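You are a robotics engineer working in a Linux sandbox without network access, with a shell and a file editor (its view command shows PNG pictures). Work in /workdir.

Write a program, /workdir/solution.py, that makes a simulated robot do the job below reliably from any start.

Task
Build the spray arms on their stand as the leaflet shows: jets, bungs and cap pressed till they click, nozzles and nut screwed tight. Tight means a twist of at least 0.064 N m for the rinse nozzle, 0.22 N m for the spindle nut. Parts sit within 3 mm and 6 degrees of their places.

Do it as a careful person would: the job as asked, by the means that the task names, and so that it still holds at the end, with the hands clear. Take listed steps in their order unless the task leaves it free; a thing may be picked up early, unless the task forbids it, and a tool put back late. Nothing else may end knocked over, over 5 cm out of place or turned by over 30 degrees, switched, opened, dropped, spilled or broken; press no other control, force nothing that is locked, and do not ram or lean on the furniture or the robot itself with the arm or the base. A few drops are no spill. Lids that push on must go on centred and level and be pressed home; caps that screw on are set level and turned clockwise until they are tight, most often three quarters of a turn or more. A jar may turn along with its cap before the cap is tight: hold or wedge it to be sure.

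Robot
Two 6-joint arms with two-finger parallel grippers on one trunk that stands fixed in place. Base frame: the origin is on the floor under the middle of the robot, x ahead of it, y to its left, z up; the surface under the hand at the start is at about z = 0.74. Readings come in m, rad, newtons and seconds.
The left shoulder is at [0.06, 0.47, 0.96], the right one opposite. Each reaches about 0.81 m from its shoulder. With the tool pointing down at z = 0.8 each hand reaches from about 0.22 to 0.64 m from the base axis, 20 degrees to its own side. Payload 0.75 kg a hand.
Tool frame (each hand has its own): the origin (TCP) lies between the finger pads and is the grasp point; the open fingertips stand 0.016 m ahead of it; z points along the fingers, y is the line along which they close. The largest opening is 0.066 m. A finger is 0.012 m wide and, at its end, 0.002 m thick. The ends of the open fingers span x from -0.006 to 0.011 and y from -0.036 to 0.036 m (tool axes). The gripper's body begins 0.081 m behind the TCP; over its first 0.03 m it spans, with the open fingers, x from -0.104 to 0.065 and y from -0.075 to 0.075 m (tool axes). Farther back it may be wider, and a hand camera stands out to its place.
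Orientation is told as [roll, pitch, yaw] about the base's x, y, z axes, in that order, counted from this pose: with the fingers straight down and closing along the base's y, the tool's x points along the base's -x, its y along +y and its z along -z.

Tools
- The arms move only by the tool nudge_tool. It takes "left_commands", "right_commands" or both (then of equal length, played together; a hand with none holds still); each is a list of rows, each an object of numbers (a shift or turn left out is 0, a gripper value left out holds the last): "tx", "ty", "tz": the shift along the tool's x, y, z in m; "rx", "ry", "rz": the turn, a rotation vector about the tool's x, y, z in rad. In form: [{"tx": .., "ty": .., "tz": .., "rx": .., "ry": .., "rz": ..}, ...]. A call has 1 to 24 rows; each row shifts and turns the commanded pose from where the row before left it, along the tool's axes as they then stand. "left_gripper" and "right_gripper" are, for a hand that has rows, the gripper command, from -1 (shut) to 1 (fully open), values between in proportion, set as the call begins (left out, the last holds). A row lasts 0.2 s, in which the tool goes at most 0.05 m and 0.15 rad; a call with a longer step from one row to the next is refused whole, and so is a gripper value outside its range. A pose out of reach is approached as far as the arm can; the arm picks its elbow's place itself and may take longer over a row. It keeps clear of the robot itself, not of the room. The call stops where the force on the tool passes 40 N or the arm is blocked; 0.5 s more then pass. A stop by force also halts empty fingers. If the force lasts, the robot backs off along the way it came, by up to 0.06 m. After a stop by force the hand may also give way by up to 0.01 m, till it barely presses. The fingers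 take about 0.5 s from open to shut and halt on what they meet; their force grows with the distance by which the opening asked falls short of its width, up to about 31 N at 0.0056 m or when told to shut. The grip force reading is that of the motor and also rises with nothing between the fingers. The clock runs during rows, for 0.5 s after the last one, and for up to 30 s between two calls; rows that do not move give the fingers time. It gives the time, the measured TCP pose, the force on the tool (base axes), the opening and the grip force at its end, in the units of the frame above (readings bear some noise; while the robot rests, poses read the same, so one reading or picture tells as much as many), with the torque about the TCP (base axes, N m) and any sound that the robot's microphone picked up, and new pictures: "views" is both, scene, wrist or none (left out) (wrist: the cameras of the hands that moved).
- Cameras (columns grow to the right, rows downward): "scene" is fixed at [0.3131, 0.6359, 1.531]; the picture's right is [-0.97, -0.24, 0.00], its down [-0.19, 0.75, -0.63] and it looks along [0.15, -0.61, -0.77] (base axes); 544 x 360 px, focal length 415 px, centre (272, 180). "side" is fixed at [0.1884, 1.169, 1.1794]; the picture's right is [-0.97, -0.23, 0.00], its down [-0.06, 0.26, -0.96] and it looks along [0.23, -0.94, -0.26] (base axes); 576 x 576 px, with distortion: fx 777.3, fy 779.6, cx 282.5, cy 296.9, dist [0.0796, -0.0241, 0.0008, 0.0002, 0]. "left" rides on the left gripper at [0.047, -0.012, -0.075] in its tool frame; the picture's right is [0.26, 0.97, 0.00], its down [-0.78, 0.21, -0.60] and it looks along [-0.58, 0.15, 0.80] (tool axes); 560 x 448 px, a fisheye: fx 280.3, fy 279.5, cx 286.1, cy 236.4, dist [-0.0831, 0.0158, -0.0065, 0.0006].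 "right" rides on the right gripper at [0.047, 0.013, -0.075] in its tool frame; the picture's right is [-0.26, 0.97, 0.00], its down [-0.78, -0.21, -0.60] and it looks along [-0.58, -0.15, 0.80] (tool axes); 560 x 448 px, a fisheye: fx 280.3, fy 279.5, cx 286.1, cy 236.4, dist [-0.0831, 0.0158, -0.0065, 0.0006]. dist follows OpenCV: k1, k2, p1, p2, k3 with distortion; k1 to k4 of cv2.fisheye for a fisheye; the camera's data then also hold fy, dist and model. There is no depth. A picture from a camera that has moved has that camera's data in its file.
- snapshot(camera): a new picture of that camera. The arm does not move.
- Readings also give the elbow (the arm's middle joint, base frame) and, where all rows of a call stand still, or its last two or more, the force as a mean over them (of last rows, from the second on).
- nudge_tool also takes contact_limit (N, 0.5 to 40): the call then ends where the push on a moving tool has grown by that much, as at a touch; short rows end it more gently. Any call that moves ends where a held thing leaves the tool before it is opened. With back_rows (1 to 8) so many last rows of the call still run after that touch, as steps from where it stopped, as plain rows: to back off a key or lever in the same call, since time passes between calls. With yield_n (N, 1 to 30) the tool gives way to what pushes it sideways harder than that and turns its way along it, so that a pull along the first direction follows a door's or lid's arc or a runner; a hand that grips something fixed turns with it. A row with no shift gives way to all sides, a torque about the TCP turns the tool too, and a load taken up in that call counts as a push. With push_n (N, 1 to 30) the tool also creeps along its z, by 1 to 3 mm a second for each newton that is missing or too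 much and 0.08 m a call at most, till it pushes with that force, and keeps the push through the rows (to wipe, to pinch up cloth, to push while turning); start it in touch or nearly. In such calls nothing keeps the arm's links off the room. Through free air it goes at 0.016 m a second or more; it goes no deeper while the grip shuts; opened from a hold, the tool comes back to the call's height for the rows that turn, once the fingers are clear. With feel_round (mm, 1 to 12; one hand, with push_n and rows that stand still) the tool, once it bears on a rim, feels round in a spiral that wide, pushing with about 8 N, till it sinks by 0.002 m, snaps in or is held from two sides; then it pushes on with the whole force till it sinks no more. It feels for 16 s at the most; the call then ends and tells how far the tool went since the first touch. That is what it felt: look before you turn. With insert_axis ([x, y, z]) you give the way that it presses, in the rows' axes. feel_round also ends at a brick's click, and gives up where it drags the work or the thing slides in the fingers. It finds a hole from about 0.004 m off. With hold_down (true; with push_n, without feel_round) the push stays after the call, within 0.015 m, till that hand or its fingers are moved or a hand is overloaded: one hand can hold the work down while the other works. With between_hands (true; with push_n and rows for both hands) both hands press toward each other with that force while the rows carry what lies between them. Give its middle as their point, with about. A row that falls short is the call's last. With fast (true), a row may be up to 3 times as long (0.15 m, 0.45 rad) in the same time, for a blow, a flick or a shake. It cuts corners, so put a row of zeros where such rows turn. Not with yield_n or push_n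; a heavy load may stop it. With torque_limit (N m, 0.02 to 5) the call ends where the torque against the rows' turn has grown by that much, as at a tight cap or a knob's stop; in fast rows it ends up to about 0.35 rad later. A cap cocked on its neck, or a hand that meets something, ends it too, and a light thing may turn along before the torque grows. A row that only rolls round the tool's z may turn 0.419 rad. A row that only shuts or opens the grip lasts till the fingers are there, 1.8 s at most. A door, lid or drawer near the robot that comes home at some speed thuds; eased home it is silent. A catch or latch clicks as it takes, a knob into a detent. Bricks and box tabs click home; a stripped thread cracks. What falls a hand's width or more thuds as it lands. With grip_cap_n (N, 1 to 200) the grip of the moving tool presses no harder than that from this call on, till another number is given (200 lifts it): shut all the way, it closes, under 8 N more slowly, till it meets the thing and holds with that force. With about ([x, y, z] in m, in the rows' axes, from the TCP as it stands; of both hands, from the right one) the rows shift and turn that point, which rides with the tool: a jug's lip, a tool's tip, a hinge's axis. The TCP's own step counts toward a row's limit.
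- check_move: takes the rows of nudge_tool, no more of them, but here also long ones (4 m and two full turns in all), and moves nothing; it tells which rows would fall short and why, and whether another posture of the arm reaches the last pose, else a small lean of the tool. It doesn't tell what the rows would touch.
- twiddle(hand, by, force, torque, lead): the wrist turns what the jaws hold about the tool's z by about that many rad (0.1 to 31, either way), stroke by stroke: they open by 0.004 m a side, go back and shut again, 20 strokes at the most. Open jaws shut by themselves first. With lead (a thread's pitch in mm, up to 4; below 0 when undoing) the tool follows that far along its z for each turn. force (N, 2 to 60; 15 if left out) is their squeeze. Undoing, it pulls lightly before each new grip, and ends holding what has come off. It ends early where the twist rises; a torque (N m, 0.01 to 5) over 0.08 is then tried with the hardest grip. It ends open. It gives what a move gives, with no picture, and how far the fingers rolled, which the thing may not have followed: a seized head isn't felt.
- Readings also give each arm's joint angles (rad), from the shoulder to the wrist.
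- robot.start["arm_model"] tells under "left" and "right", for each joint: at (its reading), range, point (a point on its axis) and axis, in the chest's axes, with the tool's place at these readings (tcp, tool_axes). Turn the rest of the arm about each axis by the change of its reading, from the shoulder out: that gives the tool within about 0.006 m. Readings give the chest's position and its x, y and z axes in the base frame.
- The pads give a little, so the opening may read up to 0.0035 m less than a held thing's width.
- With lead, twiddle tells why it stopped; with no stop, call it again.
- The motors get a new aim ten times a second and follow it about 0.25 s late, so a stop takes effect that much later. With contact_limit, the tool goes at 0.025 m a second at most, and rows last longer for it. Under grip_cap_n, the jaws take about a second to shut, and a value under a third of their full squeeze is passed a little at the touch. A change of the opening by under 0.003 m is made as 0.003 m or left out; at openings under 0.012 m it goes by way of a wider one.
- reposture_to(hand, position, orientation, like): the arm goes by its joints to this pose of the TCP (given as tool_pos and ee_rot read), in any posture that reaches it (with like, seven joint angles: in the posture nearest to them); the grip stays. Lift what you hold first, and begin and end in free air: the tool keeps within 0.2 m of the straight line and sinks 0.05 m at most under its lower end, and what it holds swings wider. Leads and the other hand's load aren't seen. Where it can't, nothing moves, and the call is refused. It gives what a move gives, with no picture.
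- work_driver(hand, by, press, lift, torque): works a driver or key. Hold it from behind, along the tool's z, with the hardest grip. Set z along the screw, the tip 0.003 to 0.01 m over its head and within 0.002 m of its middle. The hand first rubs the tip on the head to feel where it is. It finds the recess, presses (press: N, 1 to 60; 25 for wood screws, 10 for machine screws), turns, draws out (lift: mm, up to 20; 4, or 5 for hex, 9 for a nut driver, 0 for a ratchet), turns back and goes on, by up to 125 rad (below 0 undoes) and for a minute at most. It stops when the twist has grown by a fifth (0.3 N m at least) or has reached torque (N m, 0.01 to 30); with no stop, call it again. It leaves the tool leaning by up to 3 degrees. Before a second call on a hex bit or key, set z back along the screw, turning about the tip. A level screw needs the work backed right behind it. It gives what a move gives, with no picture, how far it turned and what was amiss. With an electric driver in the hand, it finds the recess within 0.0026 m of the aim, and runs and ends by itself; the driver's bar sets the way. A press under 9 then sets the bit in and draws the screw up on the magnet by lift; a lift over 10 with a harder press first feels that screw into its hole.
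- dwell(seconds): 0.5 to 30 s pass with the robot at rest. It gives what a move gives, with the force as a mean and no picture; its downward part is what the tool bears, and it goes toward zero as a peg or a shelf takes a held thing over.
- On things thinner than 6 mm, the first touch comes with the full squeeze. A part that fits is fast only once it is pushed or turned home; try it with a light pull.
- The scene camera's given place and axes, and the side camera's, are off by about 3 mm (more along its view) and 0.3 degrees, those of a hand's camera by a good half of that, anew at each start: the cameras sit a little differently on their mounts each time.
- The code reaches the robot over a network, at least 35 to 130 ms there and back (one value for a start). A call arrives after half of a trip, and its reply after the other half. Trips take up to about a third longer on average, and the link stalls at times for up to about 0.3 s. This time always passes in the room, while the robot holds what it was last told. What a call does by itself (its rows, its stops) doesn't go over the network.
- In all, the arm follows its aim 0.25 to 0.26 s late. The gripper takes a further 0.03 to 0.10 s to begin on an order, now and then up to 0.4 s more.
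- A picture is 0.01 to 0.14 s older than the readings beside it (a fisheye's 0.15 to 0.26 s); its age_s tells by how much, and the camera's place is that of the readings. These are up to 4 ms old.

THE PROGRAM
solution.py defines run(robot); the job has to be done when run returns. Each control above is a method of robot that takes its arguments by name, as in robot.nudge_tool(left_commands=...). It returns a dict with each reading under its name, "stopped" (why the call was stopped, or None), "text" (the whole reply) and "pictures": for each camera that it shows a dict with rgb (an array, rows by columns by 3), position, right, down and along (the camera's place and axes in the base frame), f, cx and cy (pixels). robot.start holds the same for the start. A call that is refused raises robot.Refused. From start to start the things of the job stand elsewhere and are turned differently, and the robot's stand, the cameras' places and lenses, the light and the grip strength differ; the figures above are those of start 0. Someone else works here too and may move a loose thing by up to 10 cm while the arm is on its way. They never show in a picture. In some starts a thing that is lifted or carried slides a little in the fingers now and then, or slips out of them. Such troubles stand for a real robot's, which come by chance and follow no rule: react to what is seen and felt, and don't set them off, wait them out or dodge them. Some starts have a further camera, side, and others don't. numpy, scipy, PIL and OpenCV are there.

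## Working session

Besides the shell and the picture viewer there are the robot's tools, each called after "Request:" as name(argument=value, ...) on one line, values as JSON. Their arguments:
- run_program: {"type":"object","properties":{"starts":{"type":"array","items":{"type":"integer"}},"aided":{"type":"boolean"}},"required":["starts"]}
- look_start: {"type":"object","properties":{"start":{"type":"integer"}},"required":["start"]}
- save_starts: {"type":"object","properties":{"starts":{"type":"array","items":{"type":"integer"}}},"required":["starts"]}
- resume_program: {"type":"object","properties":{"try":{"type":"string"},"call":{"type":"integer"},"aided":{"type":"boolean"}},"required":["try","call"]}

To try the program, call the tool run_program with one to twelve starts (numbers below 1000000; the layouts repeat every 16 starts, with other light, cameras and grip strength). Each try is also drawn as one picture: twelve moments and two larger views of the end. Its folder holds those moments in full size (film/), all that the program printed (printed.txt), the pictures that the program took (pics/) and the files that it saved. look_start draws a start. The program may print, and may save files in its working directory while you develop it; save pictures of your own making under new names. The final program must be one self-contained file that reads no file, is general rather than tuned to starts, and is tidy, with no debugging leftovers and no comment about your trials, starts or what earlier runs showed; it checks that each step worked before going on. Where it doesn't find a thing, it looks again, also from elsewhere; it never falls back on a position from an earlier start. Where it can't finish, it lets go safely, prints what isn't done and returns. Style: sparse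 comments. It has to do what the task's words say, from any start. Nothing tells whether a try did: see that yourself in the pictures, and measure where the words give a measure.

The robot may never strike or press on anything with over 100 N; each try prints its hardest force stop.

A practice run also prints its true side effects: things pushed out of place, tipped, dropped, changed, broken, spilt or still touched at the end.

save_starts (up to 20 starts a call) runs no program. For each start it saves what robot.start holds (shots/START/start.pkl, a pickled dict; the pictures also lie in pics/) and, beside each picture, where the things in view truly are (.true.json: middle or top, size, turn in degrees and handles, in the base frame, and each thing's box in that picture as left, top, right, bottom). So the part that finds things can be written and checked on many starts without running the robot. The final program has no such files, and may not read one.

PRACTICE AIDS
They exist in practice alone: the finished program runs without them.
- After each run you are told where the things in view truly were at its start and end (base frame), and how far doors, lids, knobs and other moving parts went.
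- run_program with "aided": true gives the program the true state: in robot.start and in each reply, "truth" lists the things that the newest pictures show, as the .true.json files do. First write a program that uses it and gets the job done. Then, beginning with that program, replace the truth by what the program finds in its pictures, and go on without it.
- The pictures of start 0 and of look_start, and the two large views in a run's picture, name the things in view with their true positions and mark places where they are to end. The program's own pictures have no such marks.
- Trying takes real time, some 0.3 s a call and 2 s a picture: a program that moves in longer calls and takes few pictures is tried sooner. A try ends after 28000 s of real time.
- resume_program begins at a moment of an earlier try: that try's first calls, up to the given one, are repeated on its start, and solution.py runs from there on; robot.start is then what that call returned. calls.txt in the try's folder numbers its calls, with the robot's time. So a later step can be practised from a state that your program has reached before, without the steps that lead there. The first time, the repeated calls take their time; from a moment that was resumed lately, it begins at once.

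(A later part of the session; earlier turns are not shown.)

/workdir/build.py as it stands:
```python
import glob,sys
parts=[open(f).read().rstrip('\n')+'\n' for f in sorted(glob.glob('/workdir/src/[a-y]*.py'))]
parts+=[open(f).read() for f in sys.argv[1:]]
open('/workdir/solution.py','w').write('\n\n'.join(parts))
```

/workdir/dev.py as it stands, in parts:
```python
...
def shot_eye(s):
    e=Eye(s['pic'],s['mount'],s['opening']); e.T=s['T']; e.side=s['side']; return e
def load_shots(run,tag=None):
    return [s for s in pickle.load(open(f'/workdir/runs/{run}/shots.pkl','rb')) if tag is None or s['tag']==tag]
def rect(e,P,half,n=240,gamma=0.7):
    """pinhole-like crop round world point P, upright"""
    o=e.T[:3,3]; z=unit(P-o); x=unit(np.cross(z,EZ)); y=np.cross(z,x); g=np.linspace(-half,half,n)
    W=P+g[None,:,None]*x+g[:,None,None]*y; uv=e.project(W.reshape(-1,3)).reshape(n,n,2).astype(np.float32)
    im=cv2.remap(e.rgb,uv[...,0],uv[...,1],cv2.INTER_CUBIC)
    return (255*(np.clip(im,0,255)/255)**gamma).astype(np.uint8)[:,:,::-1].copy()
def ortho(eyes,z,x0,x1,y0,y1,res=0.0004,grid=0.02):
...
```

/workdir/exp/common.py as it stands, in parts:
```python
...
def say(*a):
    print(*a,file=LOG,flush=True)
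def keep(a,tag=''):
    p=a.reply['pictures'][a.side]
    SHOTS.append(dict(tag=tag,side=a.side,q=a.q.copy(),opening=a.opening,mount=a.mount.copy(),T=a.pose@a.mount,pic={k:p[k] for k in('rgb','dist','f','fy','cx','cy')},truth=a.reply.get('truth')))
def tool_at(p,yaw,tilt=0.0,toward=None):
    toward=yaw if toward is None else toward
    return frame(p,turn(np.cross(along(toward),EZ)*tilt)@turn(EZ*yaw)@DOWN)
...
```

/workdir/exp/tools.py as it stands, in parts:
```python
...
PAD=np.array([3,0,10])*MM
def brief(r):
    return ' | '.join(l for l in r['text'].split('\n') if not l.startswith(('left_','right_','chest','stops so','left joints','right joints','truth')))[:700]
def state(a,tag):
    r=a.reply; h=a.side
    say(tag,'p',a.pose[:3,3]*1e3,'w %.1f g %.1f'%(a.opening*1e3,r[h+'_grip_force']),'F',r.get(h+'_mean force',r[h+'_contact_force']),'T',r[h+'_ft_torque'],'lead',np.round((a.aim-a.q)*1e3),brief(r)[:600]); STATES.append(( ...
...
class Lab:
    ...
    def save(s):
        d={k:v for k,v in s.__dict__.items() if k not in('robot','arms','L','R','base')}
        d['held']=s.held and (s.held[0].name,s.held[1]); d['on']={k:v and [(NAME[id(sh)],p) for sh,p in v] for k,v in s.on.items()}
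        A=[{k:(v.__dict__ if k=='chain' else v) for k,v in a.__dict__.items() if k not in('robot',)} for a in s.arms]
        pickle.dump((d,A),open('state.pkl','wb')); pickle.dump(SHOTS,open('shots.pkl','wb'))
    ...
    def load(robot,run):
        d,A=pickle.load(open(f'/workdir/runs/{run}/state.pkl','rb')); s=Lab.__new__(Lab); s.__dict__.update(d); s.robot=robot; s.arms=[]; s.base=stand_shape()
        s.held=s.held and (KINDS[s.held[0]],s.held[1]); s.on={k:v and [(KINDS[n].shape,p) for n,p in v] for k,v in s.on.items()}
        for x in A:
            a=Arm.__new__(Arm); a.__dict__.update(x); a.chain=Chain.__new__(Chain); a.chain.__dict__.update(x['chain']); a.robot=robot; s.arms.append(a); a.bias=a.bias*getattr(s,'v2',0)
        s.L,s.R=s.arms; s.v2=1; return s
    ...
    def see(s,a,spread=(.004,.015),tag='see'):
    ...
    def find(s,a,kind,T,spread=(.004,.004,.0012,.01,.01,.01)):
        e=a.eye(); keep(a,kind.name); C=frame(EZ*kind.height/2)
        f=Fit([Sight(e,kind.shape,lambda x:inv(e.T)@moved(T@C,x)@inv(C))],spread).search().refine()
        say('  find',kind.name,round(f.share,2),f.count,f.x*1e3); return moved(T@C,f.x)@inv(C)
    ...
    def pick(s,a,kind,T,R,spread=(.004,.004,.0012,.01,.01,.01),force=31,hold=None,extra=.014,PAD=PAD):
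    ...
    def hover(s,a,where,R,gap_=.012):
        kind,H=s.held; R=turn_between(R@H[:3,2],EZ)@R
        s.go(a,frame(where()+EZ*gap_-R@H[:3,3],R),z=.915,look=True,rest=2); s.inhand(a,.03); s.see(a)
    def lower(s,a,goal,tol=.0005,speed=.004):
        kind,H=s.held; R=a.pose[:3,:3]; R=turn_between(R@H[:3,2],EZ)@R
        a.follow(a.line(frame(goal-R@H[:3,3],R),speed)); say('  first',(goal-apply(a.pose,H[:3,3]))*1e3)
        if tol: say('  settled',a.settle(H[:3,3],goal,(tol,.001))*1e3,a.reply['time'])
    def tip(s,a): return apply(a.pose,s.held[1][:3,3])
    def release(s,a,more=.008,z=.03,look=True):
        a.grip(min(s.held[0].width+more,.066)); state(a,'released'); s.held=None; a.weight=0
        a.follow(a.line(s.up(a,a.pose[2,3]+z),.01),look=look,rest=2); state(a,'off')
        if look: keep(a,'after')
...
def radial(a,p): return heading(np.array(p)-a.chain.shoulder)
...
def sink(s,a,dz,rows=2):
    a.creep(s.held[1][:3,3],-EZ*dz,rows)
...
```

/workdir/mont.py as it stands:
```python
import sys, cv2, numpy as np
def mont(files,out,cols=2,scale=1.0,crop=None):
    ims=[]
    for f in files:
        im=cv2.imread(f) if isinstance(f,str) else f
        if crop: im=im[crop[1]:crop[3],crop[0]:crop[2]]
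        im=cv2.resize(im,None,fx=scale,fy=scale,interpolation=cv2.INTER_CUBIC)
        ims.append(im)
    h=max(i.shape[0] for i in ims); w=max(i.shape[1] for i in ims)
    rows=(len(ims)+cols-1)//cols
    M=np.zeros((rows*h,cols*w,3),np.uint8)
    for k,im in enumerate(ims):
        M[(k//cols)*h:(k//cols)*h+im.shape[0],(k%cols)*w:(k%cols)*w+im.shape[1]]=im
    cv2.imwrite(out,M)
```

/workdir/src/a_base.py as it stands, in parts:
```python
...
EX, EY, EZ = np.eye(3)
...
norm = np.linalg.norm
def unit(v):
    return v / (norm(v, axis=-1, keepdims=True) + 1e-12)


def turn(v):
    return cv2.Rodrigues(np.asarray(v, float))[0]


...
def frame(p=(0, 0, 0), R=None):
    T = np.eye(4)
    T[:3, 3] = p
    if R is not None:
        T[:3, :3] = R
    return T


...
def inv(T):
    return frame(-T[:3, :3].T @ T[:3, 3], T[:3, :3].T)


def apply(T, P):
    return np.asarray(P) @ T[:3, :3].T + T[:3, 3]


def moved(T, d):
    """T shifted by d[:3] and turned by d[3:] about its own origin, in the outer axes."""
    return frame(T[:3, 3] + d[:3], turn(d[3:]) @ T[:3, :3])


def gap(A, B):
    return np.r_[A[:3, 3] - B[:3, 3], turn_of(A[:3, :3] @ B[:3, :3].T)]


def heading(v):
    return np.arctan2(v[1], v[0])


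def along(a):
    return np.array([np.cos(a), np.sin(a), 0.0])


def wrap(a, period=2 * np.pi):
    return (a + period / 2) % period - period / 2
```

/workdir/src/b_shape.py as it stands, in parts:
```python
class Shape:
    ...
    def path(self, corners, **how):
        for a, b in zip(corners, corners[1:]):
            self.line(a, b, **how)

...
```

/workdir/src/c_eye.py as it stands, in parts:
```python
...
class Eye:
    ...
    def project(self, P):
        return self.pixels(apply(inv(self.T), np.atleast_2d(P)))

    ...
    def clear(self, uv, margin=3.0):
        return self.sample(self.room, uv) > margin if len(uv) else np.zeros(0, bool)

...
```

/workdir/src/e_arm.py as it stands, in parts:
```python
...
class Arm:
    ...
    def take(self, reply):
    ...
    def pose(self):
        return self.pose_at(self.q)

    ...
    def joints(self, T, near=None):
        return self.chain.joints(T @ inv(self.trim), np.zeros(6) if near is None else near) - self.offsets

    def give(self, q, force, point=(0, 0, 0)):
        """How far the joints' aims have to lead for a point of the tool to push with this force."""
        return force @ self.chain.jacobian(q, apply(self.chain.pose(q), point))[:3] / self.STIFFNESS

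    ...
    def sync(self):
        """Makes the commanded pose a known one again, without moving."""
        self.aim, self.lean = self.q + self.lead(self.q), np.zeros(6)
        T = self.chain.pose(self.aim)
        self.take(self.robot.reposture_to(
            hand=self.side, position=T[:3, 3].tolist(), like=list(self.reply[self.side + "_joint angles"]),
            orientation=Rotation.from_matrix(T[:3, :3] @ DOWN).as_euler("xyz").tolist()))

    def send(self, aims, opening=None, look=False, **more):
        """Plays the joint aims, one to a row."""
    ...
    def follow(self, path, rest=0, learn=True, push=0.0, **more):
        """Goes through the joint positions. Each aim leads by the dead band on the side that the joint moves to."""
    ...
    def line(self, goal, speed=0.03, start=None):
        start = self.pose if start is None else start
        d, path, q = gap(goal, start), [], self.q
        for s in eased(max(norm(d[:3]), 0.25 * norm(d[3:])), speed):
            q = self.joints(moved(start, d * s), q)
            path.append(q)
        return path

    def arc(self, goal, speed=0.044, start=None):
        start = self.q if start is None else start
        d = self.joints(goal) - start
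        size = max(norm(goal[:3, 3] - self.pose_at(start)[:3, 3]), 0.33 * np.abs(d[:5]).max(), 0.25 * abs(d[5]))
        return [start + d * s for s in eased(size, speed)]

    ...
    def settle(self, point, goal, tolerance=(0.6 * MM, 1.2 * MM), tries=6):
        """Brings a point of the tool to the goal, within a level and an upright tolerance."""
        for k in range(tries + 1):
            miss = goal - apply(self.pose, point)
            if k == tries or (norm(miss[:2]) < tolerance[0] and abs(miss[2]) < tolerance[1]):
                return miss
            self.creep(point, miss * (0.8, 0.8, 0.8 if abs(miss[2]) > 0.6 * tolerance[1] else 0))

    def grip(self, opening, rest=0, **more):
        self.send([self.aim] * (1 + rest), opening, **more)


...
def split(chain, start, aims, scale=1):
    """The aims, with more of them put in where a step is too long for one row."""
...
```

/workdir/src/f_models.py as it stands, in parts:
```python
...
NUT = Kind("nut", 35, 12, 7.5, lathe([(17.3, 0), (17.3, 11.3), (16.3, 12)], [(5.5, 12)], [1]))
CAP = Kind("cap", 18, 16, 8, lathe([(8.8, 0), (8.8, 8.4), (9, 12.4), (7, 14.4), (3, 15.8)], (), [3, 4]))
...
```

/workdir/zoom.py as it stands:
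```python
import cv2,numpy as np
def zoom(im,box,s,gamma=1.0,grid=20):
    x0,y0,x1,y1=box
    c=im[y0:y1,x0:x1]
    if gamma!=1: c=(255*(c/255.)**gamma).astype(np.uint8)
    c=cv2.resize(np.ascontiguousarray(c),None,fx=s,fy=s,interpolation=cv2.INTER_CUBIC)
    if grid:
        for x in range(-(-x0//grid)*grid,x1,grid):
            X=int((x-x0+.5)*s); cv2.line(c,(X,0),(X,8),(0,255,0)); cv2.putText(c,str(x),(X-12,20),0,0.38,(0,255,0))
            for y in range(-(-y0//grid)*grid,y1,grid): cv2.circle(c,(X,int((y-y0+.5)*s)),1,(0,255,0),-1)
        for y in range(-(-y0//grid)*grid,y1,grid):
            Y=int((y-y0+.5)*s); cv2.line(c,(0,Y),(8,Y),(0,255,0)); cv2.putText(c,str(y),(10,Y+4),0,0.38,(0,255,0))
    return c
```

Request:
resume_program(try="020_start9", call=372, aided=true)

```text
start 9: the program ran to its end; ended at 824 s after 44 calls; force stops 0; side effects: none; picture: runs/021_start9/film.png
truly, at the start (base frame, m): spindle stand middle [0.493, -0.007, 0.801], turned 9.0 degrees; wide wash arm middle [0.44, 0.332, 0.753], turned 0.0 degrees; narrow rinse arm middle [0.434, -0.34, 0.751], turned -1.0 degrees; bearing ring middle [0.435, -0.221, 0.755], turned 89.0 degrees; bearing ring middle [0.435, -0.275, 0.755], turned 89.0 degrees; spacer sleeve middle [0.504, -0.165, 0.75], turned -171.0 degrees; wash jet middle [0.467, 0.394, 0.747], turned 14.0 degrees; wash jet middle [0.365, 0.22, 0.756], turned 90.0 degrees; wash jet middle [0.415, 0.265, 0.756], turned 90.0 degrees; wash jet middle [0.415, 0.22, 0.756], turned 90.0 degrees; wash jet middle [0.463, 0.292, 0.751], turned 8.0 degrees; wash jet middle [0.465, 0.22, 0.756], turned 90.0 degrees; end bung middle [0.52, 0.265, 0.756], turned 90.0 degrees; end bung middle [0.527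, 0.193, 0.754], turned -164.0 degrees; rinse nozzle middle [0.401, -0.421, 0.75], turned 157.0 degrees; rinse nozzle middle [0.395, -0.161, 0.75], turned -148.0 degrees
truly, at the end (base frame, m): spindle stand middle [0.362, -0.004, 0.801], turned 7.0 degrees; wide wash arm middle [0.362, -0.004, 0.781], turned 7.0 degrees; narrow rinse arm middle [0.362, -0.004, 0.817], turned 97.0 degrees; bearing ring middle [0.362, -0.003, 0.768], turned 103.0 degrees; bearing ring middle [0.363, -0.004, 0.828], turned 107.0 degrees; spacer sleeve middle [0.363, -0.004, 0.8], turned -157.0 degrees; wash jet middle [0.467, 0.394, 0.747], turned 14.0 degrees; wash jet middle [0.29, -0.012, 0.794], turned 59.0 degrees; wash jet middle [0.433, 0.005, 0.793], turned 73.0 degrees; wash jet middle [0.258, -0.016, 0.793], turned 58.0 degrees; wash jet middle [0.464, 0.289, 0.752], turned -46.0 degrees; wash jet middle [0.465, 0.009, 0.794], turned 75.0 degrees; end bung middle [0.497, 0.013, 0.793], turned 71.0 degrees; end bung middle [0.526, 0.193, 0.754], turned -164.0 degrees; rinse nozzle middle [0.401, -0.421, 0.75], turned 157.0 degrees; rinse nozzle middle [0.377, -0.121, 0.826], turned -135.0 degrees
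```

```bash
cd /workdir && cut -c1-200 runs/021_start9/log.txt; tail -1 runs/021_start9/calls.txt
```

```text
back off [ 0.9  0.9 -0.4] F [ 4.3  6.2 -0.4] T -0.01 w 46.0 g 0.0 lead5 -5  time: 751.6
shut 20 off [ 0.4  0.3 -0.4] F [ 0.8  1.2 -0.2] T -0.02 w 33.1 g 10.3 lead5 -3  time: 752.6
 turn off [-0.1  0.  -1.1] F [-3.4 -7.   2.7] T 0.04 w 33.1 g 11.0 lead5 10  time: 754.5
 turn off [-0.2  0.2 -1.3] F [3.  5.7 1. ] T 0.07 w 33.1 g 10.7 lead5 12  time: 756.4
  see 0.8 550 [ 1.55 -0.18  0.19 -1.4   4.77  1.97 -0.44  0.32 -0.59 -0.18 -0.04  0.51  0.66  0.29]
  find nut 0.71 67 [ 0.37 -0.63  1.47  0.39 -9.04  0.  ]
nut z 104.67137973902251 759.2
back off [ 1.4 -0.4 -1.4] F [ 4.2  6.2 -0.6] T -0.02 w 45.2 g 0.1 lead5 -6  time: 764.2
shut 20 off [ 0.9 -0.  -1.5] F [3.7 6.2 0.3] T -0.01 w 32.4 g 8.8 lead5 2  time: 765.2
 turn off [ 0.8 -0.2 -1.9] F [-2.7 -5.2  2.2] T 0.07 w 32.4 g 8.6 lead5 12  time: 767.0
 turn off [ 0.7 -0.3 -2.5] F [4.2 5.9 0.5] T 0.08 w 32.4 g 7.8 lead5 13  time: 768.9
back off [ 2.   0.2 -0.9] F [ 1.   1.8 -1.4] T -0.03 w 44.5 g 0.0 lead5 2  time: 772.8
shut 20 off [ 0.2  0.4 -0.4] F [ 5.3  7.3 -0.1] T -0.05 w 33.1 g 11.0 lead5 2  time: 774.6
 turn off [ 1.3  0.5 -1.4] F [-0.5 -0.8  3.5] T 0.05 w 33.1 g 10.5 lead5 9  time: 776.4
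 turn off [ 1.4 -0.8 -1.7] F [ 2.3  2.9 -0.5] T 0.06 w 33.1 g 10.5 lead5 9  time: 778.4
  see 0.8 546 [ 0.98  0.22  0.27 -1.18  3.77 -0.01 -0.43  0.22 -0.1  -0.12 -0.15  1.83  0.55  0.45]
  find nut 0.66 66 [ 0.41 -0.78  0.38  7.32  5.11  0.  ]
nut z 103.0525659801913 781.2
back off [ 0.4  0.5 -0.8] F [ 3.4  6.9 -0.7] T -0.01 w 45.2 g 0.1 lead5 -4  time: 786.2
shut 20 off [ 0.1  0.5 -0.7] F [3.7 6.  0.5] T 0.02 w 33.1 g 13.3 lead5 -3  time: 787.2
 turn off [ 1.5  0.6 -1.2] F [ 0.8 -0.2  5.8] T 0.01 w 33.1 g 13.3 lead5 11  time: 789.0
 turn off [ 1.4 -1.  -1.5] F [4.3 6.6 1. ] T 0.07 w 33.1 g 13.8 lead5 11  time: 790.9
back off [-0.3 -0.  -1. ] F [ 4.6  7.2 -0.7] T -0.03 w 45.2 g 0.1 lead5 2  time: 794.7
shut 20 off [-0.4  0.2 -0.7] F [ 4.9  7.2 -1.7] T -0.03 w 32.8 g 10.9 lead5 4  time: 795.7
 turn off [ 1.3  0.4 -1.3] F [-1.1 -3.2  1.5] T 0.02 w 32.8 g 11.2 lead5 9  time: 797.5
 turn off [ 1.4 -1.  -1.8] F [4.3 5.5 1.5] T 0.06 w 32.8 g 10.6 lead5 13  time: 799.4
  see 0.79 539 [ 1.03  0.42  0.42 -1.08  5.63  0.13 -0.38  0.29 -0.03 -0.03 -0.09  1.69  0.55  0.36]
  find nut 0.66 65 [ 0.45 -0.69  0.63  3.43  2.    0.  ]
nut z 101.68068431708588 802.2
back off [ 1.4  0.2 -1.3] F [ 4.3  5.6 -0.2] T -0.00 w 44.9 g 0.1 lead5 -1  time: 807.7
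shut 20 off [ 0.6 -0.2 -1.8] F [ 1.2  1.2 -0.6] T -0.01 w 32.8 g 11.0 lead5 1  time: 808.9
 turn off [ 0.7 -0.3 -2.1] F [1.2 0.4 2.7] T 0.08 w 32.8 g 10.4 lead5 8  time: 810.7
 turn off [ 0.5 -0.4 -2.5] F [1.6 2.3 0.4] T 0.01 w 32.8 g 10.6 lead5 11  time: 812.6
back off [ 1.8  0.  -0.6] F [3.7 6.6 0.2] T -0.01 w 44.5 g 0.0 lead5 -2  time: 816.5
shut 20 off [ 1.  -0.4 -0.6] F [2.  3.9 0.3] T -0.02 w 33.1 g 13.3 lead5 -3  time: 817.5
 turn off [ 0.4 -0.9 -1.4] F [-0.4 -1.3  1.9] T 0.08 w 33.1 g 13.1 lead5 14  time: 819.4
 turn off [ 0.2  0.  -1.5] F [ 1.7  2.9 -0.6] T 0.05 w 33.1 g 12.8 lead5 11  time: 821.2
  see 0.8 539 [ 1.1   0.54  0.1  -3.05  3.31 -0.8  -0.43  0.39 -0.21 -0.13 -0.    1.47  0.34  0.16]
  find nut 0.65 65 [ 0.43 -0.58  0.05 -7.29 -4.18 -0.  ]
nut z 99.72797311285197 824.0
416 824.0 s nudge_tool
```

```bash
cd /workdir && cat > exp/e12.py <<'E'
def run(robot):
    s=Lab.load(robot,'021_start9'); L,R=s.arms; top=lambda:apply(s.stand,(0,0,.122)); V=lambda y,t=0:tool_at((0,0,0),y,t)[:3,:3]
    def log(a,t,P):
        r=a.reply; F=np.array(r[a.side+'_contact_force']); T=r[a.side+'_ft_torque'][2]+np.cross(a.pose[:3,3]-apply(a.pose,PAD),F)[2]
        say(t,'off',np.round((apply(a.pose,PAD)-P)*1e3,1),'F',F,'T %.2f'%T,'w %.1f g %.1f'%(a.opening*1e3,r[a.side+'_grip_force']),'lead',np.round((a.aim-a.q)*1e3),brief(r))
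    def sw(a,P,R0,t0,t1,dz=0):
        q=a.q; path=[]; n=int(abs(t1-t0)/.42)+1
        for k in range(1,n+1):
            Rr=turn(-EZ*(t0+(t1-t0)*k/n))@R0; q=a.joints(frame(P-EZ*dz*k/n-Rr@PAD,Rr),q); q[5]=q[5] if not path else path[-1][5]+wrap(q[5]-path[-1][5]); path.append(q)
        return path
    try:
        a=R; az=radial(R,top()); z=.0997; R0=V(az); now=wrap(heading(R0[:,1])-heading(a.pose[:3,1])); half=2.7
        say('q',a.q,a.joints(frame(top(),R0)))
        for k in range(9):
            P=apply(s.frames[0],(0,0,z+.0075)); 
            a.follow(sw(a,P,R0,now,-half),fast=True,opening=.045); log(a,'back',P); a.settle(PAD,P,(.002,.0015),2)
            a.grip(.029 if k<5 else 0); log(a,'shut',P)
            for t0,t1 in ((-half,0),(0,half)): a.follow(sw(a,P-EZ*.0007*(t0==0),R0,t0,t1,.0007),fast=True,learn=False,push=1); log(a,' turn',P)
            a.grip(.045); now=half; z=max(z-.0014,.092)
            if k%3==2:
                R.follow(R.line(moved(R.pose,np.r_[0,0,.02,0,0,0]),.01),look=True,rest=2); s.see(R); T=s.find(R,NUT,s.frames[0]@frame((0,0,z)),(.0007,.0007,.003,.05,.05,.01))
                z=gap(T,s.frames[0])[2]; say('nut z',z*1e3,R.reply['time'],[ (t['name'],t['centre'],t['yaw']) for t in R.reply['truth'] if 'stand' in t['name'] or 'arm' in t['name']])
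                R.follow(R.line(moved(R.pose,np.r_[0,0,-.02,0,0,0]),.01))
    except (Trouble,robot.Refused) as e: say(e)
    finally: s.save()
E
python3 build.py exp/common.py exp/tools.py exp/e12.py
```

```text
(no output)
```

Request:
resume_program(try="021_start9", call=416, aided=true)

```text
start 9: the program ran to its end; ended at 886 s after 29 calls; force stops 0; side effects: none; picture: runs/022_start9/film.png
truly, at the start (base frame, m): spindle stand middle [0.493, -0.007, 0.801], turned 9.0 degrees; wide wash arm middle [0.44, 0.332, 0.753], turned 0.0 degrees; narrow rinse arm middle [0.434, -0.34, 0.751], turned -1.0 degrees; bearing ring middle [0.435, -0.221, 0.755], turned 89.0 degrees; bearing ring middle [0.435, -0.275, 0.755], turned 89.0 degrees; spacer sleeve middle [0.504, -0.165, 0.75], turned -171.0 degrees; wash jet middle [0.467, 0.394, 0.747], turned 14.0 degrees; wash jet middle [0.365, 0.22, 0.756], turned 90.0 degrees; wash jet middle [0.415, 0.265, 0.756], turned 90.0 degrees; wash jet middle [0.415, 0.22, 0.756], turned 90.0 degrees; wash jet middle [0.463, 0.292, 0.751], turned 8.0 degrees; wash jet middle [0.465, 0.22, 0.756], turned 90.0 degrees; end bung middle [0.52, 0.265, 0.756], turned 90.0 degrees; end bung middle [0.527, 0.193, 0.754], turned -164.0 degrees; rinse nozzle middle [0.401, -0.421, 0.75], turned 157.0 degrees; rinse nozzle middle [0.395, -0.161, 0.75], turned -148.0 degrees
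truly, at the end (base frame, m): spindle stand middle [0.357, -0.015, 0.801], turned 7.0 degrees; wide wash arm middle [0.356, -0.014, 0.781], turned 7.0 degrees; narrow rinse arm middle [0.357, -0.014, 0.817], turned 97.0 degrees; bearing ring middle [0.357, -0.014, 0.768], turned 103.0 degrees; bearing ring middle [0.357, -0.014, 0.828], turned 107.0 degrees; spacer sleeve middle [0.357, -0.014, 0.8], turned -157.0 degrees; wash jet middle [0.467, 0.394, 0.747], turned 14.0 degrees; wash jet middle [0.285, -0.022, 0.794], turned 59.0 degrees; wash jet middle [0.428, -0.006, 0.793], turned 73.0 degrees; wash jet middle [0.253, -0.026, 0.793], turned 58.0 degrees; wash jet middle [0.464, 0.289, 0.752], turned -46.0 degrees; wash jet middle [0.459, -0.002, 0.794], turned 75.0 degrees; end bung middle [0.491, 0.002, 0.793], turned 70.0 degrees; end bung middle [0.526, 0.193, 0.754], turned -164.0 degrees; rinse nozzle middle [0.401, -0.421, 0.75], turned 157.0 degrees; rinse nozzle middle [0.371, -0.131, 0.827], turned -135.0 degrees
```

```bash
cd /workdir && cut -c1-260 runs/022_start9/log.txt; tail -1 runs/022_start9/calls.txt
```

```text
q [0.97 1.   0.73 0.07 1.42 1.56] [0.98 1.01 0.75 0.06 1.39 0.07]
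back off [ 0.3  0.1 -0.8] F [ 2.7  4.5 -1.4] T -0.03 w 45.2 g 0.1 lead [ -1. -50.   9.   4.  -1.  -8.] time: 827.0
shut off [ 0.3 -0.2 -0.6] F [2.2 3.4 0.1] T -0.02 w 33.1 g 19.0 lead [  0. -49.   7.   3.  -0.  -1.] time: 828.0
 turn off [ 1.  -0.1 -1.5] F [-1.3 -3.5  0.6] T 0.02 w 33.1 g 18.8 lead [  0. -18.  -4.   3.   8.  10.] time: 830.1
 turn off [ 0.6 -0.5 -2.1] F [ 2.7  5.2 -0.5] T 0.05 w 33.1 g 19.1 lead [  6. -48.  10.  -2.  -2.  17.] time: 832.1
back off [-0.1 -0.4 -0.3] F [ 2.5  3.7 -0.6] T 0.00 w 44.9 g 0.2 lead [ -0. -47.   4.   3.   1.  -5.] time: 839.5
shut off [ 0.1 -0.3 -0.6] F [4.5 5.5 0.2] T -0.01 w 32.4 g 13.7 lead [  1. -46.   2.   1.   4.   1.] time: 840.5
 turn off [ 1.1  0.3 -1.4] F [-0.1 -0.6 -0.2] T 0.08 w 32.4 g 13.7 lead [ -0. -19.  -2.   3.   7.   8.] time: 842.5
 turn off [ 0.3 -0.5 -2.1] F [1.8 3.  1. ] T 0.03 w 32.4 g 13.8 lead [  6. -48.   9.  -2.  -2.  16.] time: 844.5
back off [ 0.2  0.7 -0.9] F [ 3.2  5.  -0.6] T 0.01 w 45.2 g 0.1 lead [ -1. -51.  10.   3.   1.  -7.] time: 852.0
shut off [ 0.9 -0.  -0.9] F [ 5.1  7.5 -0.4] T -0.01 w 32.8 g 16.6 lead [  1. -47.   3.   2.   7.  -5.] time: 853.0
 turn off [ 0.6 -0.5 -1.5] F [-3.1 -4.4  1.6] T 0.05 w 32.8 g 16.2 lead [  1. -19.  -3.   0.   4.  14.] time: 855.1
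 turn off [ 0.6  0.1 -2. ] F [6.1 8.8 0.7] T 0.04 w 32.8 g 16.1 lead [  5. -41.  -3.  -1.  14.  12.] time: 857.2
  see 0.78 821 [ 0.08  0.1  -0.04 -2.95  2.5  -1.52 -0.53  0.44 -3.19 -0.12 -0.03 -0.51  0.93 -0.59]
  find nut 0.63 60 [ -0.1   -0.7    0.38 -12.    30.25   0.  ]
nut z 95.88472377570922 860.0 [('spindle stand', [0.362, -0.004, 0.801], 7.0), ('wide wash arm', [0.362, -0.004, 0.781], 7.0), ('narrow rinse arm', [0.362, -0.004, 0.817], 97.0)]
back off [-0.1  0.4  0. ] F [ 3.7  4.9 -0.8] T 0.01 w 44.9 g 0.1 lead [ -1. -46.   4.   3.   3.  -3.] time: 869.0
shut off [ 0.3 -0.2  0.2] F [ 3.   6.2 -0.5] T -0.02 w 33.1 g 16.6 lead [  0. -43.  -2.   3.   8.  -1.] time: 870.5
 turn off [-0.1 -0.9 -1. ] F [-3.1 -4.6  1.2] T 0.40 w 32.8 g 15.3 lead [ -1. -13. -12.   3.   9.  52.] time: 872.6
 turn off [-0.  -0.  -2.4] F [ 2.2  3.2 -0.5] T 0.33 w 32.8 g 16.1 lead [  3. -46.   5.   4.   4.  44.] time: 875.1
back off [ 0.1 -0.1 -0.8] F [ 3.6  4.9 -0.8] T -0.03 w 44.9 g 0.1 lead [  0. -48.   5.   1.   2.  -4.] time: 882.4
shut off [ 0.3 -0.2 -0.5] F [ 1.3  2.4 -0.8] T 0.02 w 32.4 g 13.8 lead [  1. -45.  -1.   2.   8.  -2.] time: 883.4
the right arm was stopped: stopped in row 7 (right hand): the held thing left the tool; the commanded pose is now the measured one
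445 885.5 s nudge_tool
```

```bash
cd /workdir
cat > exp/e13.py <<'E'
def run(robot):
    s=Lab.load(robot,'022_start9'); L,R=s.arms; top=lambda:apply(s.stand,(0,0,.122)); V=lambda y,t=0:tool_at((0,0,0),y,t)[:3,:3]
    try:
        R.take(robot.start); R.sync(); R.grip(.05); R.follow(R.line(moved(R.pose,np.r_[0,0,.05,0,0,0]),.02),look=True,rest=2); s.see(R,(.01,.015))
        T=s.find(R,NUT,s.frames[0]@frame((0,0,.095)),(.0007,.0007,.003,.05,.05,.01))
        s.pick(R,CAP,frame((.498,-.285,.743)),V(.5),hold=.009,force=20)
        az=radial(R,top()); s.hover(R,top,V(az)); h=apply(s.frames[0],(0,0,.121)); s.h=h
        s.lower(R,h+EZ*.005); a=R
        for k in range(3): sink(s,R,.005); state(R,'cap'); say('tip',(s.tip(R)-h)*1e3)
        base=a.aim.copy()
        for F in (4,8,12,16,20,24,28):
            aim=base+a.give(a.q,-EZ*F,PAD); a.send(split(a.chain,a.aim,[(a.aim+aim)/2,aim,aim]),look=True); keep(a,'pressing'); state(a,'press %d %.1f'%(F,(s.tip(a)-h)[2]*1e3))
            if a.sounds: break
        a.send(split(a.chain,a.aim,[base,base])); s.release(a); s.see(a); s.find(a,CAP,s.frames[0]@frame((0,0,.108)),(.0005,.0005,.003,.03,.03,.01))
        for k,(back,z,tilt) in enumerate(((.13,.88,.7),)):
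            a.follow(a.arc(tool_at(top()*(1,1,0)-along(az)*back+EZ*z,az,tilt)),opening=.066,look=True,rest=2); keep(a,'side')
    except (Trouble,robot.Refused) as e: say(e)
    finally: s.save()
E
python3 build.py exp/common.py exp/tools.py exp/e13.py
```

```text
(no output)
```

Request:
resume_program(try="022_start9", call=445, aided=true)

```text
start 9: the program ran to its end; ended at 933 s after 30 calls; force stops 0; side effects: none; picture: runs/023_start9/film.png
truly, at the start (base frame, m): spindle stand middle [0.493, -0.007, 0.801], turned 9.0 degrees; wide wash arm middle [0.44, 0.332, 0.753], turned 0.0 degrees; narrow rinse arm middle [0.434, -0.34, 0.751], turned -1.0 degrees; bearing ring middle [0.435, -0.221, 0.755], turned 89.0 degrees; bearing ring middle [0.435, -0.275, 0.755], turned 89.0 degrees; spacer sleeve middle [0.504, -0.165, 0.75], turned -171.0 degrees; wash jet middle [0.467, 0.394, 0.747], turned 14.0 degrees; wash jet middle [0.365, 0.22, 0.756], turned 90.0 degrees; wash jet middle [0.415, 0.265, 0.756], turned 90.0 degrees; wash jet middle [0.415, 0.22, 0.756], turned 90.0 degrees; wash jet middle [0.463, 0.292, 0.751], turned 8.0 degrees; wash jet middle [0.465, 0.22, 0.756], turned 90.0 degrees; end bung middle [0.52, 0.265, 0.756], turned 90.0 degrees; end bung middle [0.527, 0.193, 0.754], turned -164.0 degrees; rinse nozzle middle [0.401, -0.421, 0.75], turned 157.0 degrees; rinse nozzle middle [0.395, -0.161, 0.75], turned -148.0 degrees
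truly, at the end (base frame, m): spindle stand middle [0.357, -0.015, 0.801], turned 7.0 degrees; wide wash arm middle [0.356, -0.014, 0.781], turned 7.0 degrees; narrow rinse arm middle [0.357, -0.014, 0.817], turned 97.0 degrees; bearing ring middle [0.357, -0.014, 0.768], turned 103.0 degrees; bearing ring middle [0.357, -0.014, 0.828], turned 107.0 degrees; spacer sleeve middle [0.357, -0.014, 0.8], turned -157.0 degrees; wash jet middle [0.467, 0.394, 0.747], turned 14.0 degrees; wash jet middle [0.285, -0.022, 0.794], turned 59.0 degrees; wash jet middle [0.428, -0.006, 0.793], turned 73.0 degrees; wash jet middle [0.253, -0.026, 0.793], turned 58.0 degrees; wash jet middle [0.464, 0.289, 0.752], turned -46.0 degrees; wash jet middle [0.459, -0.002, 0.794], turned 75.0 degrees; end bung middle [0.491, 0.002, 0.793], turned 70.0 degrees; end bung middle [0.526, 0.193, 0.754], turned -164.0 degrees; rinse nozzle middle [0.401, -0.421, 0.75], turned 157.0 degrees; rinse nozzle middle [0.371, -0.131, 0.827], turned -135.0 degrees
```

```bash
cd /workdir && cut -c1-230 runs/023_start9/log.txt; tail -1 runs/023_start9/calls.txt; python3 -c "
from dev import *
S=load_shots('023_start9'); print([s['tag'] for s in S])
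mont([cv2.cvtColor(s['pic']['rgb'],cv2.COLOR_RGB2BGR) for s in [S[0],S[3],S[4],S[-5],S[-2],S[-1]]],'v/o.png',3,1.0,(100,30,460,390))"
```

```text
  see 0.82 913 [ 5.93 11.73 -0.47 -1.46  5.44  6.33 -0.22  0.55 -2.37  0.15  0.64 -1.24  0.71 -0.58]
  find nut 0.72 64 [ 0.6   0.3   0.93 14.52  3.08  0.01]
  find cap 0.79 60 [-0.8  -1.55 -0.82  2.88 -1.16 -0.  ]
  first [ 1.85 -0.31 -3.19]
  settled [1.26 0.63 1.92]
gripped p [ 498.3  -285.92  759.57] w 16.8 g 11.2 F [-3.33, -1.86, 0.46] T [0.08, -0.04, -0.02] lead [  3.  -9. -10.   2.  -4.  -1.] time: 904.9
lifted p [ 497.08 -286.09  791.78] w 16.8 g 11.2 F [0.66, 0.4, -2.24] T [0.01, -0.08, 0.02] lead [  3. -36. -10.   1.   2.  -1.] time: 906.9
  held cap 0.49 20 [-0.31 -0.31 -0.37 -2.03  2.67 -0.01] sd [ 0.45  0.17  0.69 14.01 38.36 15.  ]
  held cap 0.58 25 [-0.04 -0.04  0.14 -2.22  2.25 -0.01] sd [ 0.37  0.17  0.61 13.76 21.1  15.  ]
  see 0.83 650 [ 1.54  0.89  0.61 -3.78  5.49 -1.4  -0.28  0.35 -6.7  -0.11  0.63  1.46  0.91 -0.5 ]
  first [ 1.21  0.96 -1.67]
  settled [ 0.08 -0.36 -0.73] 919.1
cap p [366.39 -22.41 879.48] w 16.8 g 11.2 F [-2.0, -2.7, 0.6] T [-0.07, 0.06, 0.01] lead [ -2.  -4. -16.   0.   2.   2.] time: 920.1
tip [0.79 0.31 1.93]
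cap p [366.72 -21.91 875.82] w 16.8 g 11.0 F [-1.9, -1.2, 1.4] T [-0.1, 0.1, -0.01] lead [ -2.  -3. -12.   0.  -0.   2.] time: 921.1
tip [ 1.07  0.74 -1.72]
cap p [366.74 -22.13 870.33] w 16.8 g 11.0 F [-1.6, -2.1, 1.1] T [-0.07, 0.05, 0.01] lead [ -2.  -2. -17.   1.   4.   3.] time: 922.1
tip [ 1.05  0.42 -7.2 ]
press 4 -9.1 p [366.58 -22.12 868.44] w 16.8 g 10.6 F [-4.8, -5.9, 6.4] T [0.08, -0.05, -0.01] lead [ -2.  -5.   3.  -0. -10.   2.] time: 923.3
press 8 -10.3 p [366.07 -22.02 867.19] w 16.8 g 11.0 F [-0.7, 0.8, 10.0] T [-0.15, 0.07, -0.02] lead [-3.  3.  4. -1. -7. -3.] time: 924.5 | heard: snap
released p [366.75 -21.43 866.98] w 26.5 g 0.1 F [-0.26, -0.47, 1.74] T [-0.09, 0.11, 0.02] lead [ -3. -13.  -7.   1.  -1.  -3.] time: 926.5
off p [365.92 -23.03 898.68] w 26.5 g 0.1 F [0.01, 0.02, -2.04] T [0.1, -0.06, 0.01] lead [ -1. -37. -16.   3.   4.  -2.] time: 928.6
  see 0.81 665 [ 1.47  1.18  0.11 -4.29  5.93 -1.35 -0.37  0.54 -7.17 -0.08  0.71  0.34  0.34 -0.38]
  find cap 0.74 58 [ 0.21  0.21  3.43 -0.08  4.08  0.  ]
475 933.0 s nudge_tool
['see', 'nut', 'cap', 'held cap', 'held cap', 'see', 'pressing', 'pressing', 'after', 'see', 'cap', 'side']
```

View /workdir/v/o.png

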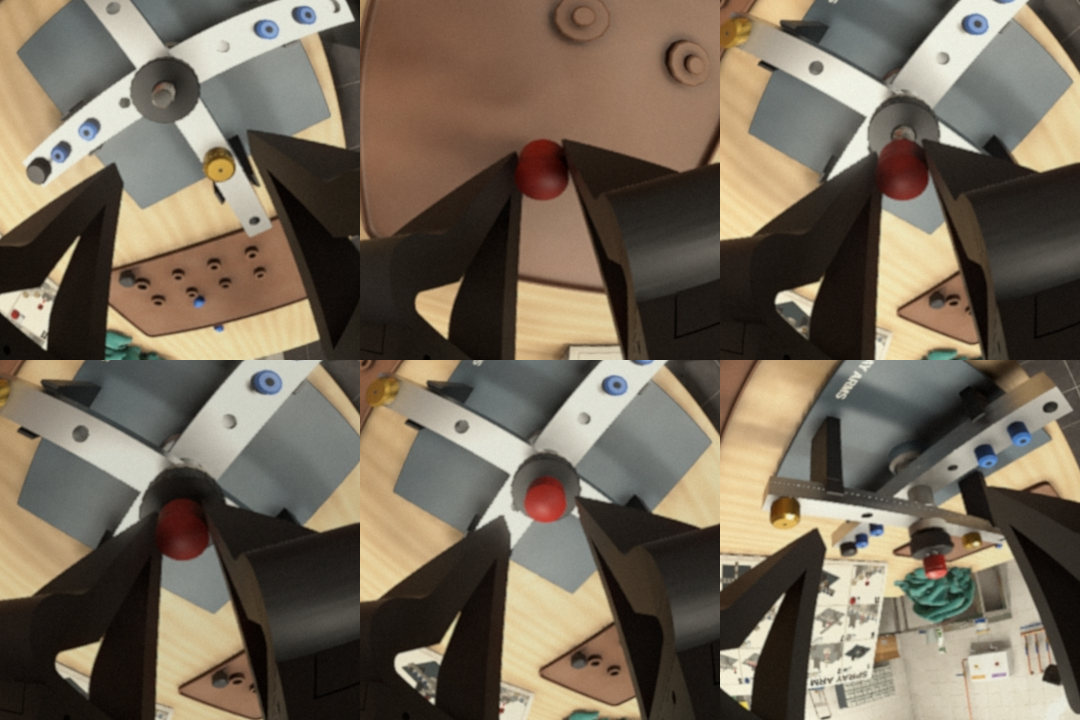

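```bash
cd /workdir && cat > t9.py <<'E'
from dev import *
S=load_shots('023_start9'); e=shot_eye(S[-1]); d,A=pickle.load(open('runs/023_start9/state.pkl','rb'))
P=apply(d['stand'],(0,0,.095)); out=[rect(e,P,.04,400,.6)]
for n,p in (('007_start0',None),('007_start13',None)):
    S=load_shots(n); E=[shot_eye(s) for s in S if s['side']=='right' and s['tag']!='cal']
    x={'007_start0':.44,'007_start13':.49}[n]
    out.append(cv2.resize(ortho(E,.756,x-.2,x+.2,-.52,-.12,.0008,.04),(400,400)))
out.append(cv2.resize(cv2.imread('runs/023_start9/film/'+sorted(__import__('os').listdir('runs/023_start9/film'))[-1]),None,fx=.7,fy=.7))
mont(out,'v/o.png',2)
E
python3 t9.py
```

```text
(no output)
```

View /workdir/v/o.png

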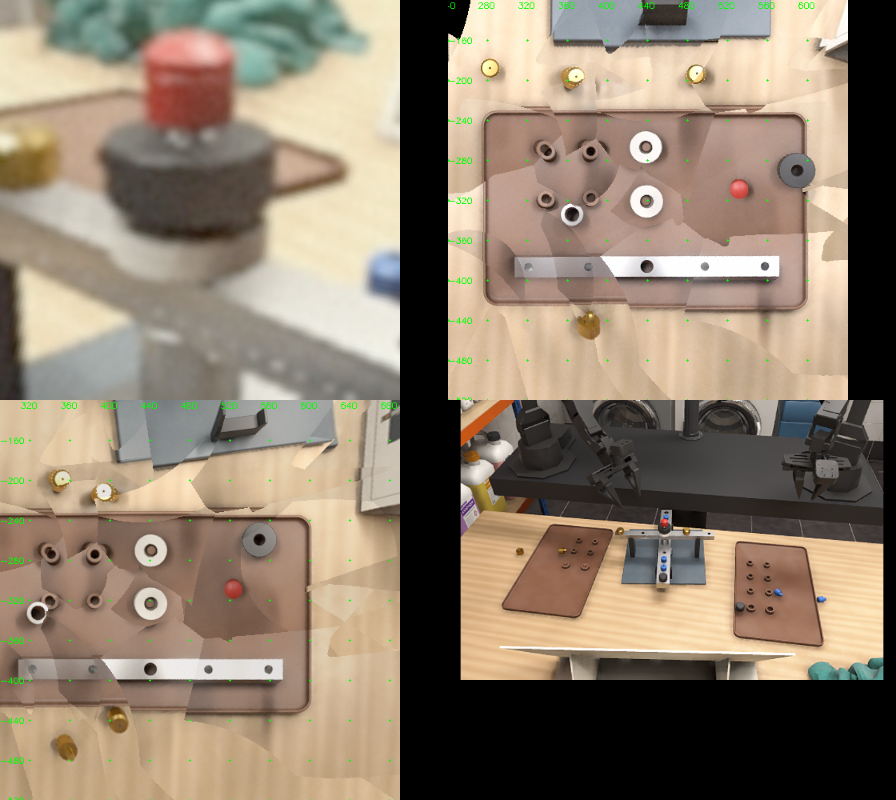

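```bash
cd /workdir
cat > t9.py <<'E'
from dev import *
out=[]
S=load_shots('007_start9'); 
for side,pts in (('right',[(.59,-.39,.746),(.38,-.255,.748),(.584,-.216,.752)]),('left',[(.60,.2,.746),(.37,.25,.748),(.52,.23,.748)])):
  E=[shot_eye(s) for s in S if s['side']==side]
  for p in pts:
    p=np.array(p)
    es=[e for e in E if e.clear(e.project(p),40)[0] and apply(inv(e.T),p)[2]>0]
    es=sorted(es,key=lambda e:norm(e.T[:3,3]-p)*(.3+unit(e.T[:3,3]-p)[2]))[:2]
    out+=[rect(e,p,.035,280,.6) for e in es]
mont(out,'v/o.png',4)
E
python3 t9.py
```

```text
(no output)
```

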